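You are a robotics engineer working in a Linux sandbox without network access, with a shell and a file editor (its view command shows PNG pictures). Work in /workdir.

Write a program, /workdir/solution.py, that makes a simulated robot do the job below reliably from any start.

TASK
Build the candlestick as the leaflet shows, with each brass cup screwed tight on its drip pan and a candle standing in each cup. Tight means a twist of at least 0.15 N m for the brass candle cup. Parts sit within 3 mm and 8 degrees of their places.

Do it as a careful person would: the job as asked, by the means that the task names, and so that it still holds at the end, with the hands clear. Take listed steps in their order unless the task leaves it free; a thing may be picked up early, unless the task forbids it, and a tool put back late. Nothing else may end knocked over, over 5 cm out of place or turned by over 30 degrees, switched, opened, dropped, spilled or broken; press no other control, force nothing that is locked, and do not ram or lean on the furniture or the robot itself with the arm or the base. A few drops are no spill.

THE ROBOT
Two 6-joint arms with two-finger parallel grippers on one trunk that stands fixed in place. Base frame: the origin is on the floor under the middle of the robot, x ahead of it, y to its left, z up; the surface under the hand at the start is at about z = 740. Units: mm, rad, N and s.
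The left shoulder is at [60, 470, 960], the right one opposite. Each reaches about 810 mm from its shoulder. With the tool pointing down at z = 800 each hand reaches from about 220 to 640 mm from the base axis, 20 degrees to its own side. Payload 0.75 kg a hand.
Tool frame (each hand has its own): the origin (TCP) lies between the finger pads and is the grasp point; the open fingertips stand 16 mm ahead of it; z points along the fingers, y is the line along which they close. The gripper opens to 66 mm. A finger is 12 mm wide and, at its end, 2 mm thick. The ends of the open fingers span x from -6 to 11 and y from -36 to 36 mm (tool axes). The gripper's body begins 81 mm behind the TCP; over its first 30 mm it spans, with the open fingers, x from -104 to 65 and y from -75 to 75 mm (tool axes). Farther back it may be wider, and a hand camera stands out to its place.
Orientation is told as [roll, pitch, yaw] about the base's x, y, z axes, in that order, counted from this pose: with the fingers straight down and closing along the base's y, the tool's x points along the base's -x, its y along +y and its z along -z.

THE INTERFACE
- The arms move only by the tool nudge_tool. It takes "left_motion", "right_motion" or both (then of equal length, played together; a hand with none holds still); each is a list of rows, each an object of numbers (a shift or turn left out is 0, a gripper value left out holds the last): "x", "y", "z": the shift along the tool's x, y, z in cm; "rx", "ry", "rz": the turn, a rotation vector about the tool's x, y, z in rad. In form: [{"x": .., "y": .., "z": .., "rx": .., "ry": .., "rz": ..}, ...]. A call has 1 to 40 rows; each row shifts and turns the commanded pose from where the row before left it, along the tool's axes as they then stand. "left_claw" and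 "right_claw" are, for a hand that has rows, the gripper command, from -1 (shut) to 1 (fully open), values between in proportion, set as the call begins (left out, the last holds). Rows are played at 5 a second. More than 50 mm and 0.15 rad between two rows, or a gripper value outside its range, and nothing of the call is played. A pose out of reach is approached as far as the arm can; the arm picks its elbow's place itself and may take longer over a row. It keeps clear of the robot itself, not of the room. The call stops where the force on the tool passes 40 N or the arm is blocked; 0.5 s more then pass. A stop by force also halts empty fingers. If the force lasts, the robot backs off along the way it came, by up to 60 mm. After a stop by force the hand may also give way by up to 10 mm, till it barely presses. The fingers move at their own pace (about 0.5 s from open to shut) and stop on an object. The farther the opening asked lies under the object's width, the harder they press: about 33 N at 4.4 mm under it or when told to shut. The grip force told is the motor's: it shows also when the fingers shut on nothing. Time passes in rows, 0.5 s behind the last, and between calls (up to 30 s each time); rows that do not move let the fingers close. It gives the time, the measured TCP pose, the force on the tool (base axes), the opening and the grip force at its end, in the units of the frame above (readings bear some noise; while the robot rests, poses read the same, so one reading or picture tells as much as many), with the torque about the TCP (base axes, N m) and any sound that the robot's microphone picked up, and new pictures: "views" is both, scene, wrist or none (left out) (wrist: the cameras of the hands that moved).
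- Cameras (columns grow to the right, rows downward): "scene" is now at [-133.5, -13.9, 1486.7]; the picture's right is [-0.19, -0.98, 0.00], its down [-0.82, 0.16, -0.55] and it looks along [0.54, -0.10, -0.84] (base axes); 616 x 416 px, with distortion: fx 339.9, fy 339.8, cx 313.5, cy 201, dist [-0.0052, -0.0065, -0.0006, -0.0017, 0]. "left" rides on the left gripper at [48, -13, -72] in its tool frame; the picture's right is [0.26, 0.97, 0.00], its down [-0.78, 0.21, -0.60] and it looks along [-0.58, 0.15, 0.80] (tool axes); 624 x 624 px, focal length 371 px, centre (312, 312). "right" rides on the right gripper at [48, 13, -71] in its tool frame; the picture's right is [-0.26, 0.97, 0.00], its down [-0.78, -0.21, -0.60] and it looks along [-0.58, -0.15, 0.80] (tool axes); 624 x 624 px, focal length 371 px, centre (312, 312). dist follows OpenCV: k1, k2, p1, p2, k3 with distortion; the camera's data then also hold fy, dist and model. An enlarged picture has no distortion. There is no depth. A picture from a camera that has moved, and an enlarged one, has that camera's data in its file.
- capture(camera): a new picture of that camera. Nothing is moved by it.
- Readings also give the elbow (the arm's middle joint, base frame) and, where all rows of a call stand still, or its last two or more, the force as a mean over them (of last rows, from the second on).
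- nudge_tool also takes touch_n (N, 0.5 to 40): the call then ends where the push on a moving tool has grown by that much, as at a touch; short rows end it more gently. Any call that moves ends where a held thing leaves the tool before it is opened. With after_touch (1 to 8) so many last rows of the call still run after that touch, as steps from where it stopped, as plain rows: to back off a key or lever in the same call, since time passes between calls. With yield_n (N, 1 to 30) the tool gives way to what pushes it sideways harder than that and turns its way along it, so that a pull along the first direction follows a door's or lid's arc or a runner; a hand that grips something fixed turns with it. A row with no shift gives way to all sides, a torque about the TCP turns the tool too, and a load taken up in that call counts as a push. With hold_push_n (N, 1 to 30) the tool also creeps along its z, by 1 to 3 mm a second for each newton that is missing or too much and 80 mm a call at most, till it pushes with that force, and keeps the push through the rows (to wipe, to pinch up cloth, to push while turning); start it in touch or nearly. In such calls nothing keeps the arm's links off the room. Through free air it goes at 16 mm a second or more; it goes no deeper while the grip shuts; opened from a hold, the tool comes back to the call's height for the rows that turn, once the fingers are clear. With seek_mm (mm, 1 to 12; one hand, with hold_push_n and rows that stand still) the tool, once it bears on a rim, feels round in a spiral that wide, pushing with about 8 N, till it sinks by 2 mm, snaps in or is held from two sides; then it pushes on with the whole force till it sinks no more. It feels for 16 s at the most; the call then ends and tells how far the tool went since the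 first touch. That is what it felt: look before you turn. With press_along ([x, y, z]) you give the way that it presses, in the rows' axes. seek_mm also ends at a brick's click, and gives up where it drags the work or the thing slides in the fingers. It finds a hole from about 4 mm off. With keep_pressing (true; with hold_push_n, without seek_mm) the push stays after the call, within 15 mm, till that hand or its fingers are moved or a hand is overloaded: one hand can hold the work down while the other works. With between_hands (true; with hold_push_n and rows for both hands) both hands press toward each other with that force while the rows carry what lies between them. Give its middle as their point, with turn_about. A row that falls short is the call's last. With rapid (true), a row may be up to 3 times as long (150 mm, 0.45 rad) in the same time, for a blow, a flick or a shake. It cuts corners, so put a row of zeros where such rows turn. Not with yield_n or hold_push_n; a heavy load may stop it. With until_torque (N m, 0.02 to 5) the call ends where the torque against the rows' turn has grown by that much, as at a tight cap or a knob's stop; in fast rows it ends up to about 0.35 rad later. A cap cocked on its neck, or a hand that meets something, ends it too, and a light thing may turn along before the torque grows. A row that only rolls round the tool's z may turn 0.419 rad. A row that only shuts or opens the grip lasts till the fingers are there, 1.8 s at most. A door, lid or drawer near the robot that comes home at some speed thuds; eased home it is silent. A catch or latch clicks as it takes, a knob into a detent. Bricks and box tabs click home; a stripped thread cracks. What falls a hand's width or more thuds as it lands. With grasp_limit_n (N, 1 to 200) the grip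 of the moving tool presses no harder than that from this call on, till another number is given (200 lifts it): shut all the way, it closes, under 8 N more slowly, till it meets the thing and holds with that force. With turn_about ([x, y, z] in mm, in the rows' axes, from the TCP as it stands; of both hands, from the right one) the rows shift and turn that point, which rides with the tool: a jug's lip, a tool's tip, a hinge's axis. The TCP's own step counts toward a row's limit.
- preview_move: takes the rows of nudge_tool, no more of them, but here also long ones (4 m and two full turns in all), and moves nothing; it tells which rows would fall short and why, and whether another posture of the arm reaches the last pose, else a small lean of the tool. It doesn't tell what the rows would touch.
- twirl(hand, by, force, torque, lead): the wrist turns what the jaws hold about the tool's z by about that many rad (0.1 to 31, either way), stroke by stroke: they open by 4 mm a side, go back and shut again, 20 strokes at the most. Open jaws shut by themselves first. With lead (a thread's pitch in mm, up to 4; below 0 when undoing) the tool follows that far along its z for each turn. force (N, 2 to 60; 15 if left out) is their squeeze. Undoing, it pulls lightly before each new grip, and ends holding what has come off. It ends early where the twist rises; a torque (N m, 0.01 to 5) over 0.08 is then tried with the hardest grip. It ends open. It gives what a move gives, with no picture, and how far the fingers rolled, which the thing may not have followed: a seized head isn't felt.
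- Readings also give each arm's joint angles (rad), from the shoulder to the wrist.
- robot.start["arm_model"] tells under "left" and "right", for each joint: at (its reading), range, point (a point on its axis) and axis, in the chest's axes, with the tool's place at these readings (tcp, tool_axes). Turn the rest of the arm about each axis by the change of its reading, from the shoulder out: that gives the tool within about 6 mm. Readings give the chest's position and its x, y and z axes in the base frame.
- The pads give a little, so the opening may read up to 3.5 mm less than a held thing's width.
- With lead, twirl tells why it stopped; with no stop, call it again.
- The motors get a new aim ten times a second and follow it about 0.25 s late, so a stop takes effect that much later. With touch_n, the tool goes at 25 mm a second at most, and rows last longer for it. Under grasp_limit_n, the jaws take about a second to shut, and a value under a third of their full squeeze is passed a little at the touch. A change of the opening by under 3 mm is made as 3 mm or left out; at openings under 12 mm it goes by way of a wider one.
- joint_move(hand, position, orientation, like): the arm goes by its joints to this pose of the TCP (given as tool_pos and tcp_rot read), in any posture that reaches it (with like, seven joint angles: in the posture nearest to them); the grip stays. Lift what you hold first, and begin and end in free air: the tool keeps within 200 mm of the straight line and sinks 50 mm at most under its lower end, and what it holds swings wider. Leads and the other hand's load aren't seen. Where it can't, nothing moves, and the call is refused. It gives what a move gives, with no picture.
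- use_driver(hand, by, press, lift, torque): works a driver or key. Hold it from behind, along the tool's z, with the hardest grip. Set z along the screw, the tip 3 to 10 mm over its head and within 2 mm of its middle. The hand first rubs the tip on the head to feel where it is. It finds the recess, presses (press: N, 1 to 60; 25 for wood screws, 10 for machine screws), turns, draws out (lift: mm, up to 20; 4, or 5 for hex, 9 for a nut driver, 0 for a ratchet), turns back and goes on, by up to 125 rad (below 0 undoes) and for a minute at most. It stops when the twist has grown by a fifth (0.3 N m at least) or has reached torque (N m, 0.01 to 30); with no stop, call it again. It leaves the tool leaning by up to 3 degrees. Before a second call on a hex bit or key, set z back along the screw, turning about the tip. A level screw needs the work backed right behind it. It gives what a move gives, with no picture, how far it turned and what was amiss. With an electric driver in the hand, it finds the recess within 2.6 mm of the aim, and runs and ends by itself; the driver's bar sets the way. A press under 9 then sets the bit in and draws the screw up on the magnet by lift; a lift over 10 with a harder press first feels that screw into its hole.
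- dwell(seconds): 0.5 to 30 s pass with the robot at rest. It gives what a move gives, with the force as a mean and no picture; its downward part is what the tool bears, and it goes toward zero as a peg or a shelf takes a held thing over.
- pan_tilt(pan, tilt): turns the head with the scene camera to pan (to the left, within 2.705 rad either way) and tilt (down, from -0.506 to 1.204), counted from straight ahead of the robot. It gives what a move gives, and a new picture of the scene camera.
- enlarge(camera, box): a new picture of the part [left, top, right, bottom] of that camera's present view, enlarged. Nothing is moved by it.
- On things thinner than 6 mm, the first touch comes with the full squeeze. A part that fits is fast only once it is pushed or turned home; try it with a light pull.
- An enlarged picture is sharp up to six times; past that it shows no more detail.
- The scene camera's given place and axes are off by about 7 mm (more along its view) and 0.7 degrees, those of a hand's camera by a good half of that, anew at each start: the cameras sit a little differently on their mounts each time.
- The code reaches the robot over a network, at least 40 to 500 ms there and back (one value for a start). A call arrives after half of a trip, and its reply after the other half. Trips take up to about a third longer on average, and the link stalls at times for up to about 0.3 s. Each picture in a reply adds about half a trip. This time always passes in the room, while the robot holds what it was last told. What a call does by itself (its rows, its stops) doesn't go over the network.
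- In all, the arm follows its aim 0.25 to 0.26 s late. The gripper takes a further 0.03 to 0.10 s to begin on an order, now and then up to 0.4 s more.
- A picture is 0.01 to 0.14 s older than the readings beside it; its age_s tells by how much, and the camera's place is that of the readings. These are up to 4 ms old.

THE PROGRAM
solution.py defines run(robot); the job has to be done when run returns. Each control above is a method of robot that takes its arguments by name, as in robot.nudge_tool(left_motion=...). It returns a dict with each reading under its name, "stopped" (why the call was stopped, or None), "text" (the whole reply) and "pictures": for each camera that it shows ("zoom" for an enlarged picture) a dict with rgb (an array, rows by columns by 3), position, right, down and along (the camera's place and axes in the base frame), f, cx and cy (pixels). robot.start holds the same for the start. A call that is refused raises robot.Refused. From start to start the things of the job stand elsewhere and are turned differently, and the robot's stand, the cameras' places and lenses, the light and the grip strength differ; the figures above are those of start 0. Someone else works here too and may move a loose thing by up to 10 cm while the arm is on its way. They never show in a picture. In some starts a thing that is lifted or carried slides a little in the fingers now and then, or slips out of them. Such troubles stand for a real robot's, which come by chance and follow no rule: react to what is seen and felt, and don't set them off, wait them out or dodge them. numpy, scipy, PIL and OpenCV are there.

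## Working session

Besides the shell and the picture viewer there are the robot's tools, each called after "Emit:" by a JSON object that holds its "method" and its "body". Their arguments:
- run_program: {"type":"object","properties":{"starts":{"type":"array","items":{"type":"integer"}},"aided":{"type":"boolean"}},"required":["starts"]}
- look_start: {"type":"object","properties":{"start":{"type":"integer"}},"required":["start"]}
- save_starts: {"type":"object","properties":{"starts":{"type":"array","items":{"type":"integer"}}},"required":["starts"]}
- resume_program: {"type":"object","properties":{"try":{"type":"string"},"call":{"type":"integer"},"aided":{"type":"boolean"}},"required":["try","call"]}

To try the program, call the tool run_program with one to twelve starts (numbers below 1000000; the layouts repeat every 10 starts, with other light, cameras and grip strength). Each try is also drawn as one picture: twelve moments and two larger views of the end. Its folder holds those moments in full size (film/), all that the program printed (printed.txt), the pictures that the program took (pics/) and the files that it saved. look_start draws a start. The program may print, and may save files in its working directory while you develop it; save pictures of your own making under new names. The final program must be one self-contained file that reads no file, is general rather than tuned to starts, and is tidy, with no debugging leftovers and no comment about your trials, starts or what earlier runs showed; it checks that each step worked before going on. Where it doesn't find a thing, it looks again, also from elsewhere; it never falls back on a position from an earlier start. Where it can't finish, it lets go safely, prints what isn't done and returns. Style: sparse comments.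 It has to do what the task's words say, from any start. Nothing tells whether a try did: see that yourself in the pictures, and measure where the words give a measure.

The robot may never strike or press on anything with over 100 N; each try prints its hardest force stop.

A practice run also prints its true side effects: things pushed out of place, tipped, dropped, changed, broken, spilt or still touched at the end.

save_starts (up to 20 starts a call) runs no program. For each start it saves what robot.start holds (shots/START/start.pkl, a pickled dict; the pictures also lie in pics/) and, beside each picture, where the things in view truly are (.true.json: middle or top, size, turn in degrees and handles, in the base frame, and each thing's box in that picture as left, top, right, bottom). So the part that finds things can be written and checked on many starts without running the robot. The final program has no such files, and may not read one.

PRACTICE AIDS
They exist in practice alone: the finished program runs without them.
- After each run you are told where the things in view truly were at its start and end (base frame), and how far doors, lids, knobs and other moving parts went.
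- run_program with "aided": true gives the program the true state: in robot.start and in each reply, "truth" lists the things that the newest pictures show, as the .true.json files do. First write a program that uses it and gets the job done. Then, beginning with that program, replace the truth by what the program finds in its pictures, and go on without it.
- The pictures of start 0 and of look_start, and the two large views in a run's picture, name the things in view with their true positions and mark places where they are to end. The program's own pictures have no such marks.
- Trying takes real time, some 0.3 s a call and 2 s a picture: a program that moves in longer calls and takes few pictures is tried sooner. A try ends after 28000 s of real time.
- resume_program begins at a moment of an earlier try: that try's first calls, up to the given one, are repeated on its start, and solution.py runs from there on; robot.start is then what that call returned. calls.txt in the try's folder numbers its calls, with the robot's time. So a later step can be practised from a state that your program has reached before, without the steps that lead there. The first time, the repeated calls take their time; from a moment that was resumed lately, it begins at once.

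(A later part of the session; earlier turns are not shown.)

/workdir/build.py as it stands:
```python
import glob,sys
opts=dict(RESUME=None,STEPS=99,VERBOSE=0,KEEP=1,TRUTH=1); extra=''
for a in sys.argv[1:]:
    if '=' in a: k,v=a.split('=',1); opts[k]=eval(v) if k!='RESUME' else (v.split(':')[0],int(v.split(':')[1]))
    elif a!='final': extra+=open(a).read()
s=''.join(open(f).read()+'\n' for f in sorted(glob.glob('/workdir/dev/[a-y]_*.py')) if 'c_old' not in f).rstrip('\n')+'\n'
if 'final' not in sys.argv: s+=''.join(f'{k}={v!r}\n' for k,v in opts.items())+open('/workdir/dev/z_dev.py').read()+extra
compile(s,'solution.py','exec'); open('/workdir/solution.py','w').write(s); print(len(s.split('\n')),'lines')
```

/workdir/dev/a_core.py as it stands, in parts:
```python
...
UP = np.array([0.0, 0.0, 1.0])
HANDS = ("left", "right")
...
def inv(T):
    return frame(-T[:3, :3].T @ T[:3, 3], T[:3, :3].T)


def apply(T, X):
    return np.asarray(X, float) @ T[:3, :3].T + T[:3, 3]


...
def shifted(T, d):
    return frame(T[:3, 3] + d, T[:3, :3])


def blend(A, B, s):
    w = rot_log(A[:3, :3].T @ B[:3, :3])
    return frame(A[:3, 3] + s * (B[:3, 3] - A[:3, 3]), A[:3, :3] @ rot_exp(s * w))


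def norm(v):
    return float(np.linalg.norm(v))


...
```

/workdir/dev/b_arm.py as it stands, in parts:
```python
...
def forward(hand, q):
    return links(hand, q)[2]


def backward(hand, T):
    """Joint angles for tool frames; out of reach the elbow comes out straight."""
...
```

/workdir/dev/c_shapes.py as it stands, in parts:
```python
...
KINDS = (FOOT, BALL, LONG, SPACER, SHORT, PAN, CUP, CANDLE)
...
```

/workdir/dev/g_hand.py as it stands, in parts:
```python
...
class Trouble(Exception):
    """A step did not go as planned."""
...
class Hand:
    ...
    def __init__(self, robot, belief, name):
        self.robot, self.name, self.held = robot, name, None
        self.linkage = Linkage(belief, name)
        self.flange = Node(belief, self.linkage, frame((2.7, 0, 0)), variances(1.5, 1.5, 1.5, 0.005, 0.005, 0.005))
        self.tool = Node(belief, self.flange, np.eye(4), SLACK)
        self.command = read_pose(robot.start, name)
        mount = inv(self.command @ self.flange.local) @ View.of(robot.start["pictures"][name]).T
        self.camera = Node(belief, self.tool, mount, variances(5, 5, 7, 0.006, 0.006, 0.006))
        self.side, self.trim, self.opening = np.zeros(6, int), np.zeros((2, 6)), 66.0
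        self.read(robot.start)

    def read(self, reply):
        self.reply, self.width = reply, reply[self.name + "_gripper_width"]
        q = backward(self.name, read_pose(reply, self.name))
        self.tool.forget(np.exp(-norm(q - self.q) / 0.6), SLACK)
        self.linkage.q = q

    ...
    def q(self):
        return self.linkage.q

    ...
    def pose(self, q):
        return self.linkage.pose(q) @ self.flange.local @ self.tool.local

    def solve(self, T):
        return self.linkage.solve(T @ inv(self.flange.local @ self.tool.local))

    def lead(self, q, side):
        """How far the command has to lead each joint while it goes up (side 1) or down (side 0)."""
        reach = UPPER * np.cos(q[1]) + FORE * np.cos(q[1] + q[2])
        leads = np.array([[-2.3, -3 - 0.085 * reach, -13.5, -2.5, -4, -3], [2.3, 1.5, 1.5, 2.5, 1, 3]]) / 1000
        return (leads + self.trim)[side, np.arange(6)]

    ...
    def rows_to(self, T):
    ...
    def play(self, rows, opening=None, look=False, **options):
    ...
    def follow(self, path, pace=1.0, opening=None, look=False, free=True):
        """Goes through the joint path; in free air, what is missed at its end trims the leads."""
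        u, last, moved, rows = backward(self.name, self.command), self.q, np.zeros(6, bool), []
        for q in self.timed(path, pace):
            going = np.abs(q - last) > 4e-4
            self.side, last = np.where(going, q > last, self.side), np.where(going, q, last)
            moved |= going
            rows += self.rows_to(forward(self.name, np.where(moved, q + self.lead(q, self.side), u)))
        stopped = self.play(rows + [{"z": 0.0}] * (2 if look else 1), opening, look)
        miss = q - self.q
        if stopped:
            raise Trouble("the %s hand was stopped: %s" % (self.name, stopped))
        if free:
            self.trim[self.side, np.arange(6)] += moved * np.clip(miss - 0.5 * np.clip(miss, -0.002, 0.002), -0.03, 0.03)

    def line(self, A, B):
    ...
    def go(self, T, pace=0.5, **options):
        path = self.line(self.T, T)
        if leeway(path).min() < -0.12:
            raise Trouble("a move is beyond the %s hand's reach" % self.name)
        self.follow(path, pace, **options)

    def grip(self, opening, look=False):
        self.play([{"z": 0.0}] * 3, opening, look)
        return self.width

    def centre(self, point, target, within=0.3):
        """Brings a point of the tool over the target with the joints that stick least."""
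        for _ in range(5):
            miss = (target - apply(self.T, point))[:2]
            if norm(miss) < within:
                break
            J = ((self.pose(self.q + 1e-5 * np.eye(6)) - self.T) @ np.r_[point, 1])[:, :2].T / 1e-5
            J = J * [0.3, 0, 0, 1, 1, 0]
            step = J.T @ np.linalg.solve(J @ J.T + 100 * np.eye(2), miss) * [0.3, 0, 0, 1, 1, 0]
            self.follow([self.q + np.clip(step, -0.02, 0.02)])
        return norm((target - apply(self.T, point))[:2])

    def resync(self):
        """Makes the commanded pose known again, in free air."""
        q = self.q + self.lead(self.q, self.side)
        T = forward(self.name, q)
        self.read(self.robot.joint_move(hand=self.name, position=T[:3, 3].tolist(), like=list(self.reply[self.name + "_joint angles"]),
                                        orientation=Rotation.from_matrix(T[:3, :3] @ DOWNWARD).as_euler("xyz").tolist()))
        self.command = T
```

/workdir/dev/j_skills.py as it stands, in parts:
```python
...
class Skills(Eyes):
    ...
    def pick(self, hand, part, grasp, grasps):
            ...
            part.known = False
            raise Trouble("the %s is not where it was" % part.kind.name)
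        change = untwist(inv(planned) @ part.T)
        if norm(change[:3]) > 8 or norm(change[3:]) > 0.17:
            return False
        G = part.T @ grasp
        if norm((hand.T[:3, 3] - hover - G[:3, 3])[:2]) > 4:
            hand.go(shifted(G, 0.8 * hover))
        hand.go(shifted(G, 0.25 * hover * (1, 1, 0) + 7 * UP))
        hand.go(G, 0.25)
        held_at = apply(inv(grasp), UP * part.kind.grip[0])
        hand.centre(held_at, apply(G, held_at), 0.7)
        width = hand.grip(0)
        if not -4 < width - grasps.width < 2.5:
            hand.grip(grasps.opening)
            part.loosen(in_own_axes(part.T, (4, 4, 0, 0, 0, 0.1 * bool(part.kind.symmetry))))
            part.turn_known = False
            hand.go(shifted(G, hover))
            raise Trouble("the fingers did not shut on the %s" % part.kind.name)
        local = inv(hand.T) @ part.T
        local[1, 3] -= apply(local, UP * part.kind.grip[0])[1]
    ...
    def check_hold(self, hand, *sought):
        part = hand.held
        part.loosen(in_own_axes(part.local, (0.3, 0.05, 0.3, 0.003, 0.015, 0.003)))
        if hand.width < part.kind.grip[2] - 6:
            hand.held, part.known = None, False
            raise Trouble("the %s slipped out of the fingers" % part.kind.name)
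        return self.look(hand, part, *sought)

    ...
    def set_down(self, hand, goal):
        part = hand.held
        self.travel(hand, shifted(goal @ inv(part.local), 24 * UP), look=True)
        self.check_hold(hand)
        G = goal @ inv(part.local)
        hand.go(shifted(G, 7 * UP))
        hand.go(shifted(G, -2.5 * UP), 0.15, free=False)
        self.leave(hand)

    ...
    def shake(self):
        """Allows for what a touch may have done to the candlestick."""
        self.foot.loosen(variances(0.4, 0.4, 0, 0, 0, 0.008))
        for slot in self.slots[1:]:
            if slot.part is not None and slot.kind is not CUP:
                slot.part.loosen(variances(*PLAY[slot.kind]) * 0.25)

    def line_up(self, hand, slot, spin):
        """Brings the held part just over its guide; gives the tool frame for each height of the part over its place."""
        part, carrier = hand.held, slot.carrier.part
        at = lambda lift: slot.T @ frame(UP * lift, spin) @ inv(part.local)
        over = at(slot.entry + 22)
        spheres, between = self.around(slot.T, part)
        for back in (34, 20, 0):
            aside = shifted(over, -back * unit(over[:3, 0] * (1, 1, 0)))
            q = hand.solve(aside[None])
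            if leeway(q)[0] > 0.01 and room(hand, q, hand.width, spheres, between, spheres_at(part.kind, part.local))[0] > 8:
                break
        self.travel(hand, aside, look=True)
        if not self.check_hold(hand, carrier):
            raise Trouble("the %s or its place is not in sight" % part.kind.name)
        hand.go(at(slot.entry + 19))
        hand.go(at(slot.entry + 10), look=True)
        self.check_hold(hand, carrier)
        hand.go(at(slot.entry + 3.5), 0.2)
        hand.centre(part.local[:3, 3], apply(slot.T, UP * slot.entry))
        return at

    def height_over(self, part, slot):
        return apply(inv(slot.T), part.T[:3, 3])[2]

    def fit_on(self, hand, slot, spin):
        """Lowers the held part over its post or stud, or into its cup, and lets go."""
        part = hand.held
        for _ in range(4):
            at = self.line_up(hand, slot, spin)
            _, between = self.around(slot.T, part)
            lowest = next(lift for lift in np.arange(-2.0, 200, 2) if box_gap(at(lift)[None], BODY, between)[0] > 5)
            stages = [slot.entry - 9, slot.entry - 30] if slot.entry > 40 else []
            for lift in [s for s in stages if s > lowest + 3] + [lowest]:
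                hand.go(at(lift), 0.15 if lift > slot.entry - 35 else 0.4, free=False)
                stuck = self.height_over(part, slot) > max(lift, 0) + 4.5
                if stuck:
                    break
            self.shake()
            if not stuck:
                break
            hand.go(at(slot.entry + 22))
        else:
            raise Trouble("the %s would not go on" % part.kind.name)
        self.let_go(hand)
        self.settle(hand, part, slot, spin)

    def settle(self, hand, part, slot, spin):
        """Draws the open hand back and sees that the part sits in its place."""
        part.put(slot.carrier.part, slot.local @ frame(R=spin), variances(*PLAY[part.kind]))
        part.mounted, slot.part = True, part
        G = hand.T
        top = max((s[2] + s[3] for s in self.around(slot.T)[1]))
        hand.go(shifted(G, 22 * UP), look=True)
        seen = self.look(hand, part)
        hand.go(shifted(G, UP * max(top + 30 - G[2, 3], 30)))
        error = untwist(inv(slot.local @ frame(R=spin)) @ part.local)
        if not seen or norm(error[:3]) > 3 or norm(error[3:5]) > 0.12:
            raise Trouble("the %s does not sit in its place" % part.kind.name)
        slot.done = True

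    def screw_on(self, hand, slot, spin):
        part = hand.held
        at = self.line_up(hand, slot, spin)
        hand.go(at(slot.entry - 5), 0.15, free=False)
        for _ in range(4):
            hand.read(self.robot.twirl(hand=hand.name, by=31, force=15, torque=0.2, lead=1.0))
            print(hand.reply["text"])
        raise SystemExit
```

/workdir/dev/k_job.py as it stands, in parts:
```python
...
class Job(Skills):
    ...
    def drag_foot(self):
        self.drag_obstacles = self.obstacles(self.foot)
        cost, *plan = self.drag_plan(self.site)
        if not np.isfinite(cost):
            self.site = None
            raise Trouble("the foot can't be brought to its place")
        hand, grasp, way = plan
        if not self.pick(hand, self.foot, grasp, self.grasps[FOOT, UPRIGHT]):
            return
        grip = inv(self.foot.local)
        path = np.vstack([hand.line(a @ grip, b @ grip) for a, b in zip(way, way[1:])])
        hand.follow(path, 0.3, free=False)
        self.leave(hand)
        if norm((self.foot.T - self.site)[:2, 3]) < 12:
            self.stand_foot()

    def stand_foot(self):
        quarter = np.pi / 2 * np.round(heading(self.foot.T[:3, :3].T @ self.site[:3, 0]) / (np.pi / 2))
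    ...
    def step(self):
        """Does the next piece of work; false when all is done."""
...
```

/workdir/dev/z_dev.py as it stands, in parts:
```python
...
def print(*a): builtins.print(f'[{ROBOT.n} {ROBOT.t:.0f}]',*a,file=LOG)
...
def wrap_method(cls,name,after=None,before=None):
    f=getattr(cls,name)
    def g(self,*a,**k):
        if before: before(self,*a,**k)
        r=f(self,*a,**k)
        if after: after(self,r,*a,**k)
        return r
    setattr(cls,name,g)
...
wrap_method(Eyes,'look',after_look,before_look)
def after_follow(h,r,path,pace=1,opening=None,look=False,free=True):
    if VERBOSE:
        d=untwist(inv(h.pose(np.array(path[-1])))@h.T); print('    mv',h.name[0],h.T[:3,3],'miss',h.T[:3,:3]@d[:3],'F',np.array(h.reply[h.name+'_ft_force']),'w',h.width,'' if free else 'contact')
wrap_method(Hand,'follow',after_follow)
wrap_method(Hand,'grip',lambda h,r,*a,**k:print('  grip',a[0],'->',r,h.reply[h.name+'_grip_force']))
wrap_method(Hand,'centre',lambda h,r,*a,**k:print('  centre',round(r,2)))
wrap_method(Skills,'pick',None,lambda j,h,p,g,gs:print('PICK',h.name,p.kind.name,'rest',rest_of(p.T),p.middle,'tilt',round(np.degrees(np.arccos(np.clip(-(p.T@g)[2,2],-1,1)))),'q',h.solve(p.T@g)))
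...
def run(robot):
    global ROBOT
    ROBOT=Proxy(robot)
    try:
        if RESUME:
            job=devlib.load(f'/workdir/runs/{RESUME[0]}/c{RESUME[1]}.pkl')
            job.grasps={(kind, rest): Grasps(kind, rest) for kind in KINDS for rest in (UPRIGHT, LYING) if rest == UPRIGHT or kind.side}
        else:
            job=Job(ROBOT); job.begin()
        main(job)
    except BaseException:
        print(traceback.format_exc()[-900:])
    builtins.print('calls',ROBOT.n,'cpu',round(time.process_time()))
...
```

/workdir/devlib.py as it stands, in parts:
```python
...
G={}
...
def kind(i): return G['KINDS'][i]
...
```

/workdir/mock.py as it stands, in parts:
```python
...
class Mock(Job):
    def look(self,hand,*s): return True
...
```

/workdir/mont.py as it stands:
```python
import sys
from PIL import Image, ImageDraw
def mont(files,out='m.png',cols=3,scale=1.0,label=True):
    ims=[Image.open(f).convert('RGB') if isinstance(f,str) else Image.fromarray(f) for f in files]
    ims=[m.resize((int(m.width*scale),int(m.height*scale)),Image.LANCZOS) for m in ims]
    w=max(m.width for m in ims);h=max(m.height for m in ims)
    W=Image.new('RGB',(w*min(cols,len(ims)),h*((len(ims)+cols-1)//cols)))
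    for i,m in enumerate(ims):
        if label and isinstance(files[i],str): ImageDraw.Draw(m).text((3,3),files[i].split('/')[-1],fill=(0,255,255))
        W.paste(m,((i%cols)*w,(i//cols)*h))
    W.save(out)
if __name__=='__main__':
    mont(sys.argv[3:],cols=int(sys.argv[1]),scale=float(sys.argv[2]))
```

```bash
cd /workdir; python3 - <<'E'
import re
p='dev/g_hand.py'; s=open(p).read()
a=s.index('    def centre(self'); b=s.index('    def resync(self')
s=s[:a]+'''    def step(self, dq, look=False):
        """A short move of the joints, on top of the present command."""
        side = np.where(np.abs(dq) > 3e-4, dq > 0, self.side)
        u = backward(self.name, self.command) + dq + self.lead(self.q, side) - self.lead(self.q, self.side)
        self.side = side
        start, end = self.command, forward(self.name, u)
        rows = self.rows_to(blend(start, end, 0.6)) + self.rows_to(end)
        if self.play(rows + [{"z": 0.0}], look=look):
            raise Trouble("the %s hand was stopped: %s" % (self.name, self.reply["stopped"]))

    def steer(self, point, miss):
        """The step of the joints that stick least which shifts a point of the tool sideways by `miss`."""
        weights = np.array([0.2, 0, 0, 1, 1, 0])
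        J = ((self.pose(self.q + 1e-5 * np.eye(6)) - self.T) @ np.r_[point, 1])[:, :2].T / 1e-5 * weights
        return np.clip(J.T @ np.linalg.solve(J @ J.T + 100 * np.eye(2), miss[:2]) * weights, -0.02, 0.02)

    def sink(self, point, target, stride=3.5, within=None, give=5.0):
        """Lowers a point of the tool to the target in short steps, steering if `within` is given; false if it is held up."""
        lag = 0.0
        for _ in range(int((apply(self.T, point) - target)[2] / stride) + 6):
            miss = target - apply(self.T, point)
            if miss[2] > -0.7 and (within is None or norm(miss[:2]) < within):
                break
            down = float(np.clip(-miss[2] / np.ceil(max(-miss[2] - 0.7, 0.1) / stride), 0, stride + 0.7))
            dq = self.solve(shifted(self.T, -down * UP)) - self.q if down > 0.7 else np.zeros(6)
            self.step(dq if within is None else dq + self.steer(point, miss))
            lag = max(0.0, lag + down + (apply(self.T, point) - target)[2] + miss[2])
            if lag > give:
                return False
        return True

'''+s[b:]
s=s.replace('''        if free:
            self.trim[self.side, np.arange(6)] += moved * np.clip(miss - 0.5 * np.clip(miss, -0.002, 0.002), -0.03, 0.03)
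''','''        if free:
            self.trim += moved * np.clip(miss, -0.03, 0.03)
''')
s=s.replace("np.zeros((2, 6)), 66.0","np.zeros(6), 66.0").replace("return (leads + self.trim)[side, np.arange(6)]","return leads[side, np.arange(6)] + self.trim")
open(p,'w').write(s)

p='dev/j_skills.py'; s=open(p).read()
s=s.replace('''        hand.go(shifted(G, 0.25 * hover * (1, 1, 0) + 7 * UP))
        hand.go(G, 0.25)
        held_at = apply(inv(grasp), UP * part.kind.grip[0])
        hand.centre(held_at, apply(G, held_at), 0.7)
''','''        hand.go(shifted(G, 9 * UP))
        held_at = apply(inv(grasp), UP * part.kind.grip[0])
        hand.sink(held_at, apply(G, held_at), 4.5, 0.9)
''')
s=s.replace('''        hand.go(shifted(G, 7 * UP))
        hand.go(shifted(G, -2.5 * UP), 0.15, free=False)
''','''        hand.go(shifted(G, 8 * UP))
        hand.sink(np.zeros(3), G[:3, 3] - 2.5 * UP, 3.5, give=1.5)
''')
s=s.replace('''        hand.go(at(slot.entry + 19))
        hand.go(at(slot.entry + 10), look=True)
        self.check_hold(hand, carrier)
        hand.go(at(slot.entry + 3.5), 0.2)
        hand.centre(part.local[:3, 3], apply(slot.T, UP * slot.entry))
        return at
''','''        hand.go(at(slot.entry + 21))
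        hand.go(at(slot.entry + 12), look=True)
        self.check_hold(hand, carrier)
        hand.sink(part.local[:3, 3], apply(slot.T, UP * (slot.entry + 2)), within=0.45)
        return at
''')
a=s.index('            stages = ['); b=s.index('            self.shake()')
s=s[:a]+'''            guided = max(slot.entry - (27 if slot.entry > 25 else 6), lowest)
            hand.sink(part.local[:3, 3], apply(slot.T, UP * guided), within=1.5)
            stuck = self.height_over(part, slot) > max(guided, 0) + 2.5
            if not stuck:
                hand.sink(part.local[:3, 3], apply(slot.T, UP * lowest), 14 if guided > 25 else 4, give=3.5)
                stuck = self.height_over(part, slot) > max(lowest, 0) + 3.5
'''+s[b:]
s=s.replace("hand.go(at(slot.entry - 5), 0.15, free=False)","hand.sink(part.local[:3, 3], apply(slot.T, UP * (slot.entry - 6)), 2.5, within=1.5, give=3)\n        self.height_over(part, slot)")
s=s.replace("seen = self.look(hand, part)\n","seen = self.look(hand, part) or self.fits[part].count < 18\n")
open(p,'w').write(s)

p='dev/k_job.py'; s=open(p).read()
s=s.replace('''        hand.follow(path, 0.3, free=False)
''','''        hand.follow(path, 0.3, free=False)
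        for _ in range(3):
            miss = (way[-1] - self.foot.T)[:3, 3] * (1, 1, 0)
            if norm(miss) > 4:
                hand.step(hand.solve(shifted(hand.T, miss)) - hand.q)
''')
open(p,'w').write(s)

p='dev/z_dev.py'; s=open(p).read()
s=s.replace("wrap_method(Hand,'centre',lambda h,r,*a,**k:print('  centre',round(r,2)))","""def before_sink(h,point,target,*a,**k): h.dbg=[target-apply(h.T,point)]; h.dbgp=(point,target)
def after_step(h,r,*a,**k):
    if getattr(h,'dbgp',None): h.dbg.append(h.dbgp[1]-apply(h.T,h.dbgp[0]))
def after_sink(h,r,*a,**k): print('  sink',r,' '.join('%.1f,%.1f,%.1f'%tuple(-m) for m in h.dbg),'Fz',h.reply[h.name+'_ft_force'][2]); h.dbgp=None
wrap_method(Hand,'sink',after_sink,before_sink); wrap_method(Hand,'step',after_step)""")
s=s.replace("def after_follow(h,r,path,pace=1,opening=None,look=False,free=True):\n","""MOVES=open('moves.txt','w',buffering=1)
def before_follow(h,*a,**k): h.q0=h.q.copy(); h.side0=h.side.copy()
def after_follow(h,r,path,pace=1,opening=None,look=False,free=True):
    if free: builtins.print(HANDS.index(h.name),KINDS.index(h.held.kind) if h.held else -1,pace,*h.side0,*h.side,*np.r_[h.q0,h.q,backward(h.name,h.command),path[-1]].round(5),file=MOVES)
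""").replace("wrap_method(Hand,'follow',after_follow)","wrap_method(Hand,'follow',after_follow,before_follow)")
s=s.replace("            job.grasps={(kind","            for h in job.hands: h.trim=h.trim.mean(0) if h.trim.ndim>1 else h.trim\n            job.grasps={(kind")
open(p,'w').write(s)
E
python3 build.py STEPS=30 VERBOSE=1 RESUME=012_start0:183
```

```text
1910 lines
```

Emit:
{"method": "resume_program", "body": {"try": "012_start0", "call": 183, "aided": true}}

```text
start 0: the program ran to its end; ended at 952 s after 272 calls; force stops 0; side effects: light cup is still touched; picture: runs/014_start0/film.png
truly, at the start (base frame, mm): candlestick foot middle [556.0, -28.0, 819.0], turned -9.0 degrees; iron ball middle [675.0, -402.0, 760.0], turned 21.0 degrees; long candle arm middle [310.0, -45.0, 769.0], turned -90.0 degrees; brass spacer middle [622.0, -162.0, 757.0], turned -176.0 degrees; short candle arm middle [377.0, 124.0, 767.0], turned 175.0 degrees; drip pan middle [345.0, 299.0, 745.0], turned 69.0 degrees; beeswax candle middle [377.0, -75.0, 779.0], turned -37.0 degrees; drip pan middle [626.0, 253.0, 745.0], turned -19.0 degrees; beeswax candle middle [344.0, -313.0, 779.0], turned 104.0 degrees; drip pan middle [529.0, 264.0, 745.0], turned 25.0 degrees; beeswax candle middle [526.0, -342.0, 779.0], turned -162.0 degrees; drip pan middle [387.0, 200.0, 745.0], turned 64.0 degrees; beeswax candle middle [481.0, -221.0, 779.0], turned -45.0 degrees; drip pan middle [534.0, 181.0, 745.0], turned -3.0 degrees; beeswax candle middle [517.0, -134.0, 779.0], turned -18.0 degrees; brass candle cup middle [404.0, 29.0, 753.0], turned -19.0 degrees
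truly, at the end (base frame, mm): candlestick foot middle [333.0, -56.0, 819.0], turned 3.0 degrees; iron ball middle [332.0, -56.0, 782.0], turned 4.0 degrees; long candle arm middle [333.0, -56.0, 800.0], turned 94.0 degrees; brass spacer middle [333.0, -56.0, 835.0], turned -87.0 degrees; short candle arm middle [333.0, -56.0, 857.0], turned -176.0 degrees; drip pan middle [333.0, -55.0, 889.0], turned -2.0 degrees; beeswax candle middle [407.0, -269.0, 779.0], turned -128.0 degrees; drip pan middle [341.0, -174.0, 821.0], turned -30.0 degrees; beeswax candle middle [344.0, -313.0, 779.0], turned 104.0 degrees; drip pan middle [251.0, -61.0, 869.0], turned 75.0 degrees; beeswax candle middle [526.0, -342.0, 779.0], turned -162.0 degrees; drip pan middle [324.0, 61.0, 821.0], turned 9.0 degrees; beeswax candle middle [481.0, -221.0, 779.0], turned -45.0 degrees; drip pan middle [415.0, -50.0, 869.0], turned 47.0 degrees; beeswax candle middle [517.0, -134.0, 779.0], turned -18.0 degrees; brass candle cup middle [317.0, 32.0, 864.0], turned -11.0 degrees
calls 455 cpu 8
```

```bash
cd /workdir; cat runs/014_start0/log.txt | grep -v "  mv " | cut -c1-210
```

```text
[183 435] STEP cpu 0
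[183 435] PICK right ball rest 0 [ 687.2 -399.2  760. ] tilt 20 q [ 0.1 -0.4  0.8  0.1  0.9 -0.3]
[184 442]   look r bal0.90/101 d[-0.5  1.5  0.2] r[ 0.  -0.   2.7] e[11.7  4.   0.1]y0
[188 448]   sink True 0.2,1.5,7.1 0.2,-0.2,3.6 -1.5,0.8,-2.6 -0.4,0.1,-3.4 Fz 1.0
[189 450]   grip 0 -> 39.6 32.7
[190 452] FIT ball [340.6 -53.8 761.9]
[191 456]   look r bal0.93/86 d[-1.2 -0.   1.1] r[ 0.1 -0.  -0.1] e[ 6.4  2.6 -1.5]y0 foo0.84/37 d[-0.9  0.5 -0.4] r[0. 0. 0.] e[ 7.   1.5 -0.4]y1 sho0.96 cup0.86 cup0.79 can0.96 can1.00! can1.00
[193 460]   look r bal0.94/85 d[-0.3 -0.   0.3] r[-0.  -0.1 -0. ] e[ 6.   2.4 -0.9]y-0 foo0.96/67 d[ 0.2 -0.4  0. ] r[-0.1 -0.1 -0.4] e[ 6.9  1.4 -0.4]y1 sho0.98 cup0.90 cup0.84 can1.00 can0.00! can0.97
[199 468]   sink True -1.4,-0.1,10.8 -0.2,-0.5,8.1 0.3,0.1,4.9 0.9,0.7,2.5 -0.9,0.2,-0.6 0.4,-0.3,-0.9 -0.0,-0.1,-1.6 Fz 0.5
[208 481]   sink True -0.1,-0.1,27.4 0.2,0.3,26.4 0.1,0.5,21.8 1.1,-0.6,19.0 -1.1,0.4,15.4 -0.1,0.3,12.7 0.3,0.4,10.1 -0.0,-0.2,7.1 0.2,-0.3,3.6 0.5,-0.4,-0.1 Fz 1.0
[208 481]   height 108.3 lateral [0.4 0.5]
[214 490]   sink True 0.2,-0.3,74.3 0.1,-0.2,62.5 0.1,-0.1,49.7 0.3,-0.4,38.2 0.6,-0.4,25.3 0.9,-0.6,12.6 0.6,-0.5,0.7 Fz 1.3
[214 490]   height 34.7 lateral [0.5 0.6]
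[215 492]   grip 54.6 -> 54.6 0.1
[216 494]   look r bal0.00!/0 d[ 0.2 -0.3 -0.3] r[-0.  -0.   0.3] e[ 8.1  2.2 -0.2]y0 foo0.82 sho0.00! cup1.00! cup1.00 can0.99 can0.00! pan0.00!
[217 496]   seated (array([0., 0., 0.]), array([0., 0., 0.]))
[217 496] STEP cpu 1
[217 496] PICK right long arm rest 0 [ 290.3 -266.5  768.3] tilt 10 q [ 0.8 -1.1  2.  -0.2  0.8  2.5]
[218 500]   look r lon0.97/148 d[-0.1 -0.   0.1] r[-0. -0.  0.] e[ 9.3  1.5 -0.7]y0 can1.00 cup0.00! cup0.00!
[221 505]   sink True 0.0,-0.3,8.2 -0.3,-0.4,4.8 -0.0,-0.6,-1.1 Fz 4.0
[222 507]   grip 0 -> 24.8 33.0
[223 508] FIT long arm [340.  -53.7 801.8]
[224 517]   look r lon1.00/122 d[-0.  -0.3 -0.2] r[-0.2  0.2 -0. ] e[ 7.   1.7 -0. ]y-0t1 foo1.00/39 d[ 0.5 -0.7 -0.1] r[-0.1 -0.   0. ] e[ 7.1  1.1 -0.5]y1 bal0.00! sho1.00! cup0.78 pan0.97
[226 521]   look r lon0.98/107 d[-0.   0.  -0.1] r[-0.  0.  0.] e[7.1 2.  0. ]y0 foo1.00/53 d[ 0.1 -0.3  0. ] r[-0.  0.  0.] e[ 7.2  1.  -0.5]y1 bal0.00! sho0.94! cup0.85
[234 532]   sink True 0.2,-0.1,9.9 -0.0,-0.6,3.6 -0.2,-0.6,2.6 0.3,1.5,-0.9 0.4,-1.0,-2.1 -1.0,-0.4,-2.2 -0.7,0.8,-2.9 -0.7,-0.8,-3.4 1.1,0.0,-3.5 Fz -0.5
[243 545]   sink True 1.0,0.1,25.5 0.6,1.7,25.3 0.3,-0.3,22.3 -1.0,0.8,20.0 0.8,-0.2,16.4 0.5,-0.7,13.2 -1.3,0.5,10.1 0.3,0.0,7.3 -0.2,0.2,3.9 0.1,-0.2,-0.0 Fz 1.7
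[243 545]   height 68.4 lateral [0.2 0. ]
[249 554]   sink True -0.2,-0.2,62.4 0.2,-0.4,50.2 0.2,0.4,38.6 0.3,-0.0,24.3 -0.0,-0.5,12.0 0.2,0.1,1.5 0.2,0.2,-0.5 Fz 1.6
[249 554]   height 5.5 lateral [-0.2  0.2]
[250 556]   grip 39.8 -> 39.8 0.0
[251 558]   look r lon0.95/39 d[ 0.  -0.2 -0.3] r[-0.4 -0.   0. ] e[7.3 0.9 0.7]y0 foo0.86 bal0.00! sho0.98 cup0.00! pan0.95 pan0.00!
[252 560]   seated (array([-0.1,  0. ,  0. ]), array([-0. , -0.3, -0. ]))
[252 560] STEP cpu 2
[252 560] PICK right spacer rest 0 [ 632.  -158.2  757. ] tilt 20 q [ 0.5 -0.3  0.5 -0.   1.   0. ]
[253 564]   look r spa0.98/111 d[-0.4  0.4  0.1] r[ 0.   0.  -1.3] e[9.6 4.  0. ]y0
[257 570]   sink True -1.7,-1.7,5.8 -1.3,1.0,3.4 -0.3,-1.5,-1.3 -0.1,0.2,-1.9 Fz 1.2
[258 572]   grip 0 -> 25.1 32.9
[259 573] FIT spacer [340.2 -54.2 818.3]
[260 578]   look r spa0.99/83 d[ 0.2 -0.2  0.6] r[ 0.  -0.  -0.1] e[ 6.7  2.4 -1.2]y-0 foo0.98/47 d[ 0.1 -0.3 -0.3] r[-0. -0. -0.] e[ 7.3  0.8 -0.5]y1 lon0.93 sho0.97 cup0.81 pan0.95
[262 581]   look r spa0.97/84 d[ 0.1 -0.2  0.1] r[-0.  -0.1 -0. ] e[ 7.2  2.5 -1. ]y-0 foo0.95/61 d[-0.  -0.1 -0.2] r[-0.1 -0.  -0.1] e[ 7.3  0.9 -0.5]y1 lon1.00 bal0.00! sho0.97 cup0.83
[266 587]   sink True -0.6,0.4,8.9 0.9,-1.2,5.7 0.6,0.2,3.9 -0.3,0.3,1.1 0.0,0.1,-0.2 Fz 2.0
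[275 600]   sink True -0.1,0.2,28.8 0.1,0.5,26.0 -0.9,-0.9,22.6 -0.7,-0.1,19.0 0.4,0.4,15.1 0.1,0.1,13.1 -0.4,-0.1,9.7 -0.1,-0.0,7.1 0.0,0.1,3.1 0.2,0.1,0.1 Fz 2.9
[275 600]   height 51.9 lateral [-0.1  0.2]
[280 607]   sink True -0.1,0.2,53.9 -0.1,0.4,40.4 0.2,0.2,27.7 0.1,1.0,13.9 0.4,0.8,0.8 0.4,0.9,0.7 Fz 10.1
[280 607]   height -1.3 lateral [-0.8  0.5]
[281 610]   grip 40.1 -> 40.0 0.0
[282 611]   look r spa0.97/63 d[ 0.5  0.1 -0.5] r[-0.2 -0.2 -0.7] e[7.7 1.  0.1]y0 lon0.97 foo0.83 bal0.00! sho0.90 cup0.91 pan0.00! pan0.87
[283 613]   seated (array([-0. , -0.3, -0.2]), array([-0.1,  0.2, -0.6]))
[283 613] STEP cpu 2
[283 613] PICK left short arm rest 0 [383.8 125.6 767.3] tilt 10 q [-0.8 -0.8  1.5 -0.1  0.8 -2.1]
[285 622]   look l sho0.90/168 d[-1.4 -0.6  0.2] r[ 0.1  0.  -0.1] e[6.8 1.6 0.3]y0 cup0.35! pan0.72 pan0.83 pan0.00!
[291 630]   sink True -1.0,1.5,8.2 1.4,-1.2,4.9 0.1,-1.0,0.0 -0.9,1.4,-1.3 -0.7,-0.1,-1.7 Fz 3.1
[292 632]   grip 0 -> 24.8 33.3
[293 634] FIT short arm [340.3 -54.1 852.3]
[294 637]   look l sho0.85/153 d[-0.1 -0.4  0.2] r[-0.1  0.  -0. ] e[ 7.5  1.2 -0.4]y0t1 foo0.92/71 d[-0.6 -0.6  0.7] r[-0.1  0.1  0. ] e[ 7.5  0.8 -0.5]y1 lon0.80! spa0.74 bal0.00! cup0.69 pan0.00! pan0.00!
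[296 641]   look l sho0.80/136 d[-0. -0. -0.] r[ 0. -0. -0.] e[ 7.5  1.7 -0. ]y0t1 foo0.96/48 d[-0.1 -0.2  0.5] r[-0.1  0.  -0. ] e[ 7.6  0.8 -0.5]y1 lon0.93 spa0.91 bal0.00! cup0.00! pan0.00!
[304 652]   sink True 0.3,0.8,9.7 0.1,-0.1,8.1 -0.4,-0.6,5.2 -0.6,-1.2,3.6 2.1,1.6,-0.6 -1.1,0.8,-1.8 -0.2,0.4,-0.2 -0.5,0.3,0.5 -0.4,-0.1,1.1 Fz -6.2
[313 665]   sink True -0.5,-0.1,30.1 0.9,-1.5,26.5 0.0,0.0,21.2 -0.9,0.8,14.0 -0.1,-1.1,9.4 -0.3,0.2,4.7 -0.4,0.3,3.4 -0.2,-0.3,1.8 0.2,-0.5,0.7 0.2,0.0,-1.5 Fz 0.8
[313 665]   height 16.3 lateral [0.2 0. ]
[320 675]   sink False 0.1,0.1,18.3 0.2,-0.4,15.5 0.1,0.4,11.6 0.3,0.0,8.4 0.2,0.4,3.3 0.4,0.2,1.2 0.4,-0.0,1.1 0.5,-0.4,1.1 Fz 9.4
[320 675]   height -0.9 lateral [ 0.5 -0.4]
[321 677]   grip 39.8 -> 39.8 0.2
[322 678]   look l sho0.87/145 d[ 0.4 -0.1 -0.7] r[-0.1  0.2 -0.3] e[ 7.7  0.8 -0.2]y1 lon0.97 foo0.91 spa1.00! bal0.00! cup0.00! pan0.90
[323 680]   seated (array([ 0.2,  0.1, -0.6]), array([ 0. ,  0.2, -0.2]))
[323 680] STEP cpu 3
[323 680] PICK left pan rest 0 [393.7 201.4 745.2] tilt 0 q [-0.7 -0.8  1.6  0.1  0.8  0.4]
[324 687]   look l pan0.72/196 d[-1.   0.   0.1] r[-0.  -0.  -0.1] e[6.7 1.4 0.2] pan0.93 cup0.92 can0.98 cup0.79
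[327 691]   sink True -2.8,0.8,7.2 0.2,-0.2,3.5 0.1,-0.4,-1.1 Fz 3.8
[328 693]   grip 0 -> 51.1 32.8
[329 695] FIT pan [331.9  63.5 815.6]
[330 699]   look l pan0.83/172 d[-0.5 -0.6  0.9] r[-0.2  0.  -0.4] e[7.6 1.2 1.3]t1 lon0.88/44 d[ 0.1 -0.6  0.1] r[0.1 0.2 0. ] e[7.8 0.5 0.9]y0 sho0.96 foo0.81 spa1.00 bal0.00! cup0.00! can0.00! can0.00!
[332 702]   look l pan0.84/186 d[-0.   0.   0.1] r[-0.1  0.  -0.2] e[7.1 2.  0.8] lon0.00!/0 d[ 0.  -0.2  0.1] r[-0.1  0.  -0. ] e[7.8 0.7 0.8]y0 sho0.89 foo0.82 spa0.97 cup0.79 bal1.00! cup0.00! can0.00!
[338 711]   sink True 0.1,1.5,8.6 -0.9,0.1,3.7 0.3,-0.4,1.2 0.4,-0.4,0.8 -0.5,0.6,-3.2 -0.4,1.0,-3.4 -0.1,0.4,-3.7 Fz 2.6
[341 715]   sink True -0.1,0.4,4.3 0.2,-0.3,3.7 0.6,-0.6,0.9 -0.5,-0.0,-0.5 Fz 3.5
[341 715]   height 6.4 lateral [-0.  -0.5]
[344 720]   sink True -0.5,0.0,8.4 -0.3,-0.0,4.6 -0.2,-0.2,1.1 -0.3,-0.3,0.6 Fz 4.2
[344 720]   height -1.4 lateral [ 0.2 -0.3]
[345 721]   grip 66 -> 66.0 0.0
[346 723]   look l pan0.88/212 d[ 0.2 -0.4  0.7] r[ 0.4 -0.  -0.1] e[7.1 2.1 1. ] lon0.72! sho0.90 foo0.87 spa0.93 cup0.81 bal0.00! cup0.00!
[347 725]   seated (array([ 0.1, -0.1,  0. ]), array([ 0.1,  0. , -0. ]))
[347 725] STEP cpu 4
[347 725] PICK left pan rest 0 [632.8 257.6 745.4] tilt 36 q [-0.3 -0.5  1.2 -0.7  0.5  1.1]
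[348 729]   look l pan0.65/188 d[-1.2 -0.7  0.2] r[0. 0. 0.] e[6.  4.1 0.5]
[355 739]   sink True 0.4,-1.1,10.9 0.6,-1.5,7.2 0.9,0.8,2.9 0.4,-0.1,1.0 0.5,-0.4,1.0 -0.2,-0.8,-0.8 Fz 4.4
[356 741]   grip 0 -> 51.3 32.8
[357 742] FIT pan [ 349.5 -171.9  816.5]
[358 748]   look l pan0.69/153 d[-0.2  0.2  0. ] r[ 0. -0. -0.] e[8.6 2.5 0.4]t1 lon0.83/48 d[-0.  -1.   0.6] r[-0.3  0.2 -0.1] e[7.9 1.6 1. ]y0 can0.00! cup0.83 can1.00 can0.83! can0.98 can0.95 cup1.00!
[360 752]   look l pan0.75/165 d[-0. -0. -0.] r[-0.   0.   0.1] e[ 7.9  2.  -0.3] lon0.93/51 d[-0.  -0.1 -0.2] r[0.  0.1 0.1] e[7.9 1.5 1. ]y0 can0.00! cup0.86 can0.97 can1.00! can0.97 cup0.00! can0.92
[365 759]   sink True -1.8,0.9,12.5 1.2,0.5,8.8 -0.3,1.0,0.4 -0.6,0.1,0.4 -0.2,0.4,-3.0 -0.2,0.3,-3.2 Fz -0.2
[369 765]   sink True -0.2,0.4,4.8 -0.2,0.2,4.8 -0.2,-0.1,5.0 0.9,-0.4,1.0 0.4,-0.1,0.2 Fz 1.2
[369 765]   height 7.1 lateral [0.2 0.4]
[371 768]   sink False 0.4,-0.1,9.1 -0.1,-0.5,4.4 -0.2,-0.6,4.1 Fz 1.6
[371 768]   height 2.1 lateral [ 0.6 -0.3]
[372 769]   grip 66 -> 66.0 0.0
[373 771]   look l pan0.74/197 d[-0.3 -0.2  0. ] r[ 0.1 -0.  -0.1] e[8.2 2.1 1.4] can1.00 cup0.81 can1.00 can0.98 can0.92 can0.94 cup0.00!
[374 773]   seated (array([-0.,  0.,  0.]), array([ 0.1, -0. ,  0. ]))
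[374 773] STEP cpu 5
[374 773] PICK left pan rest 0 [540.5 183.8 745.4] tilt 20 q [-0.5 -0.5  1.2 -0.3  0.8 -2. ]
[375 780]   look l pan0.65/184 d[-0.   0.2  0. ] r[-0. -0. -0.] e[6.6 2.9 0.4] pan0.69 pan0.48!
[381 789]   sink True -1.8,-0.7,9.7 -0.4,0.9,4.9 1.9,-0.1,0.3 1.2,-0.7,0.5 0.5,0.0,0.0 Fz 2.1
[382 790]   grip 0 -> 50.2 32.9
[383 792] FIT pan [422.8 -48.6 864. ]
[385 806]   look l pan0.84/170 d[0.  0.2 0.7] r[-0.2 -1.2 -0.7] e[8.2 1.7 0.8]t1 sho0.88/67 d[-0.  -0.6  0.2] r[0.1 0.2 0.2] e[ 7.9  1.7 -0.4]y-0 lon0.89 foo0.81! spa0.00! pan0.62 bal0.00! pan0.82 cup0.88
[387 810]   look l pan0.80/164 d[0.1 0.  0.2] r[ 0.1 -0.3 -0.4] e[8.4 2.8 0.7]t1 sho0.79/75 d[ 0.2  0.4 -0.1] r[ 0.  0. -0.] e[ 7.9  1.9 -0.4]y-0 lon0.90 foo0.85 spa1.00 pan0.70 pan0.96 bal0.00! cup0.90
[390 814]   sink True 0.7,0.3,12.9 0.3,0.4,12.8 -1.7,-0.4,7.3 0.2,0.1,-2.0 Fz 1.3
[392 817]   sink True 0.2,0.1,6.0 0.5,0.4,2.9 -0.5,0.5,-1.0 Fz 2.1
[392 817]   height 5.5 lateral [-0.5  0.5]
[395 821]   sink False -0.5,0.5,7.5 1.1,1.8,4.8 1.1,1.5,3.3 1.3,0.8,2.4 Fz 4.5
[395 821]   height 0.4 lateral [1.3 0.8]
[396 823]   grip 65.1 -> 65.1 0.0
[397 825]   look l pan0.77/182 d[ 1.2  0.9 -0.5] r[0.3 0.4 0.7] e[7.8 2.3 0.6]t1 sho0.74 lon0.92 foo0.88 spa1.00 pan0.69 can0.91! pan1.00
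[398 827]   seated (array([ 0.3, -0.6,  0. ]), array([-0.2, -0.2, -0. ]))
[398 827] STEP cpu 6
[398 827] PICK left pan rest 0 [534.7 267.3 745.4] tilt 0 q [-0.4 -0.6  1.1  0.1  1.  -2.5]
[400 838]   look l pan0.69/191 d[-0.1  0.3  0.2] r[-0.  0.  0.] e[5.7 3.3 0.5] pan0.50!
[406 847]   sink True -0.5,-2.3,10.6 0.3,-0.1,6.6 -0.7,0.2,3.5 -2.3,1.0,-2.7 -1.0,0.6,-3.1 -0.4,0.4,-3.3 Fz 11.9
[407 849]   grip 0 -> 51.3 32.6
[408 851] FIT pan [259.9 -60.7 865.6]
[410 864]   look l pan0.58/139 d[ 0.5 -0.1  0.5] r[0.  0.4 0.3] e[9.1 0.9 1.1]t1 sho0.75/40 d[-0.6 -0.5  0.3] r[-0.1  0.1  0.1] e[ 8.1  1.7 -0.1]y1t1
[412 868]   look l pan0.61/148 d[0.1 0.  0.2] r[-0.1 -0.2  0.2] e[9.  1.1 0.5]t1 sho0.93!/14 d[-0.5 -0.1  0.1] r[-0.   0.1 -0. ] e[ 8.1  1.7 -0. ]y1t1 lon0.00! foo1.00
[419 878]   sink True 1.1,0.1,12.6 -0.1,-0.1,10.9 -0.1,-0.0,8.2 -0.4,0.5,5.3 -0.2,1.9,-3.0 -0.6,2.0,-7.3 0.5,-1.8,-9.8 0.2,0.2,-9.7 Fz -0.3
[419 878]   sink True 0.4,0.2,-1.7 Fz -0.3
[419 878]   height 4.8 lateral [0.4 0.2]
[421 881]   sink False 0.5,0.2,6.8 0.4,0.2,6.6 0.6,0.1,3.9 Fz 2.5
[421 881]   height 1.9 lateral [0.6 0.1]
[422 882]   grip 66 -> 66.0 0.0
[423 884]   look l pan0.77/202 d[ 0.2  0.  -0.3] r[-0.1 -0.4  0. ] e[8.9 1.  2.1] sho0.70! lon0.00! foo1.00
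[424 886]   seated (array([ 0.3, -0.3, -0.1]), array([-0.3, -0.1,  0. ]))
[424 886] STEP cpu 7
[424 886] PICK left pan rest 0 [350.9 300.1 745.3] tilt 10 q [-0.7 -1.   2.   0.4  0.6  1.4]
[425 890]   look l pan0.67/175 d[0.4 0.2 0.2] r[0. 0. 0.] e[6.  1.1 0.4]
[430 898]   sink True 0.4,0.1,7.4 -0.0,-0.8,3.4 -0.8,0.5,1.2 -1.5,1.0,-0.7 -0.7,0.2,-1.1 Fz 3.2
[431 900]   grip 0 -> 51.1 32.9
[432 901] FIT pan [341.4 -54.4 884.4]
[433 906]   look l pan0.79/157 d[0.3 0.  1. ] r[-0.1 -0.6  1. ] e[8.7 1.4 1.5]t1 sho0.83/20 d[-0.2 -0.   0. ] r[ 0.  -0.4 -0. ] e[ 7.7  1.5 -0.2]y-0 lon0.94 foo0.88 pan1.00 spa0.00! pan0.52! bal0.00! pan0.68
[435 910]   look l pan0.73/143 d[-0. -0.  0.] r[-0.1  0.2  0.1] e[8.8 1.7 0.9]t1 sho0.92/22 d[ 0.1 -0.2  0.3] r[ 0.  -0.1  0.1] e[ 7.7  1.5 -0.1]y-0 lon0.84 foo1.00 pan0.90 spa0.00! pan0.53! pan0.75 bal0.00!
[441 918]   sink False -0.3,1.2,12.7 0.2,1.0,9.4 0.9,-0.8,7.7 -0.3,0.1,3.5 -0.3,0.2,2.3 0.2,-0.4,2.6 0.7,-0.9,1.0 Fz 1.7
[442 920]   sink True 0.7,-0.9,9.0 -0.2,1.3,-3.8 Fz 0.2
[442 920]   height 2.5 lateral [-0.1  1.3]
[444 923]   sink False -0.2,1.3,4.5 0.5,0.9,3.1 0.6,0.7,3.1 Fz 10.5
[444 923]   height 1.1 lateral [0.7 0.6]
[445 924]   grip 66 -> 66.0 0.1
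[446 926]   look l pan0.74/159 d[0.  0.6 0.5] r[-0.5 -0.3 -0.1] e[7.8 1.1 1.2] sho0.85 lon0.81 foo0.98 pan0.87 spa0.00! pan0.00! pan0.76
[447 928]   seated (array([-0.3,  0.1,  0.1]), array([ 0. , -0.2,  0. ]))
[447 928] STEP cpu 7
[447 928] PICK left cup rest 0 [450.5  58.7 757.2] tilt 0 q [-0.8 -0.4  0.7  0.1  1.2 -1.3]
[448 936]   look l cup0.78/107 d[ 0.1 -0.2  0.1] r[-0.  0.  0.] e[6.5 1.7 0.2]
[452 942]   sink True -1.5,0.2,9.6 0.1,0.1,4.6 -1.0,1.2,-2.0 -0.1,0.8,-2.5 Fz 3.7
[453 944]   grip 0 -> 26.6 32.8
[455 952]   look l cup0.91/97 d[0.1 0.4 0.8] r[ 0.6 -0.1 -0.2] e[7.9 1.7 1.2]t1 lon0.53!/8 d[ 0.  -0.5  0.1] r[ 0.4 -0.1  0. ] e[7.7 1.  0.4]y0 sho0.98 foo0.89 pan0.83 pan0.71 pan0.00! spa0.98 pan0.00!
[455 952] Traceback (most recent call last):
  File "solution.py", line 1902, in run
    main(job)
    ~~~~^^^^^
  File "solution.py", line 1908, in main
    if not job.step(): break
           ~~~~~~~~^^
  File "solution.py", line 1842, in g
    r=f(self,*a,**k)
  File "solution.py", line 1797, in step
    self.build([slot for slot in open_slots if slot.kind is open_slots[0].kind])
    ~~~~~~~~~~^^^^^^^^^^^^^^^^^^^^^^^^^^^^^^^^^^^^^^^^^^^^^^^^^^^^^^^^^^^^^^^^^^
  File "solution.py", line 1784, in build
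    (self.screw_on if kind is CUP else self.fit_on)(hand, slot, spin)
    ~~~~~~~~~~~~~~~~~~~~~~~~~~~~~~~~~~~~~~~~~~~~~~~^^^^^^^^^^^^^^^^^^
  File "solution.py", line 1505, in screw_on
    at = self.line_up(hand, slot, spin)
  File "solution.py", line 1457, in line_up
    raise Trouble("the %s or its place is not in sight" % part.kind.name)
<run_path>.Trouble: the cup or its place is not in sight
```

```bash
cd /workdir; python3 mont.py 3 0.75 runs/014_start0/o{324,332,346,412,435,455}.jpg
```

```text
(no output)
```

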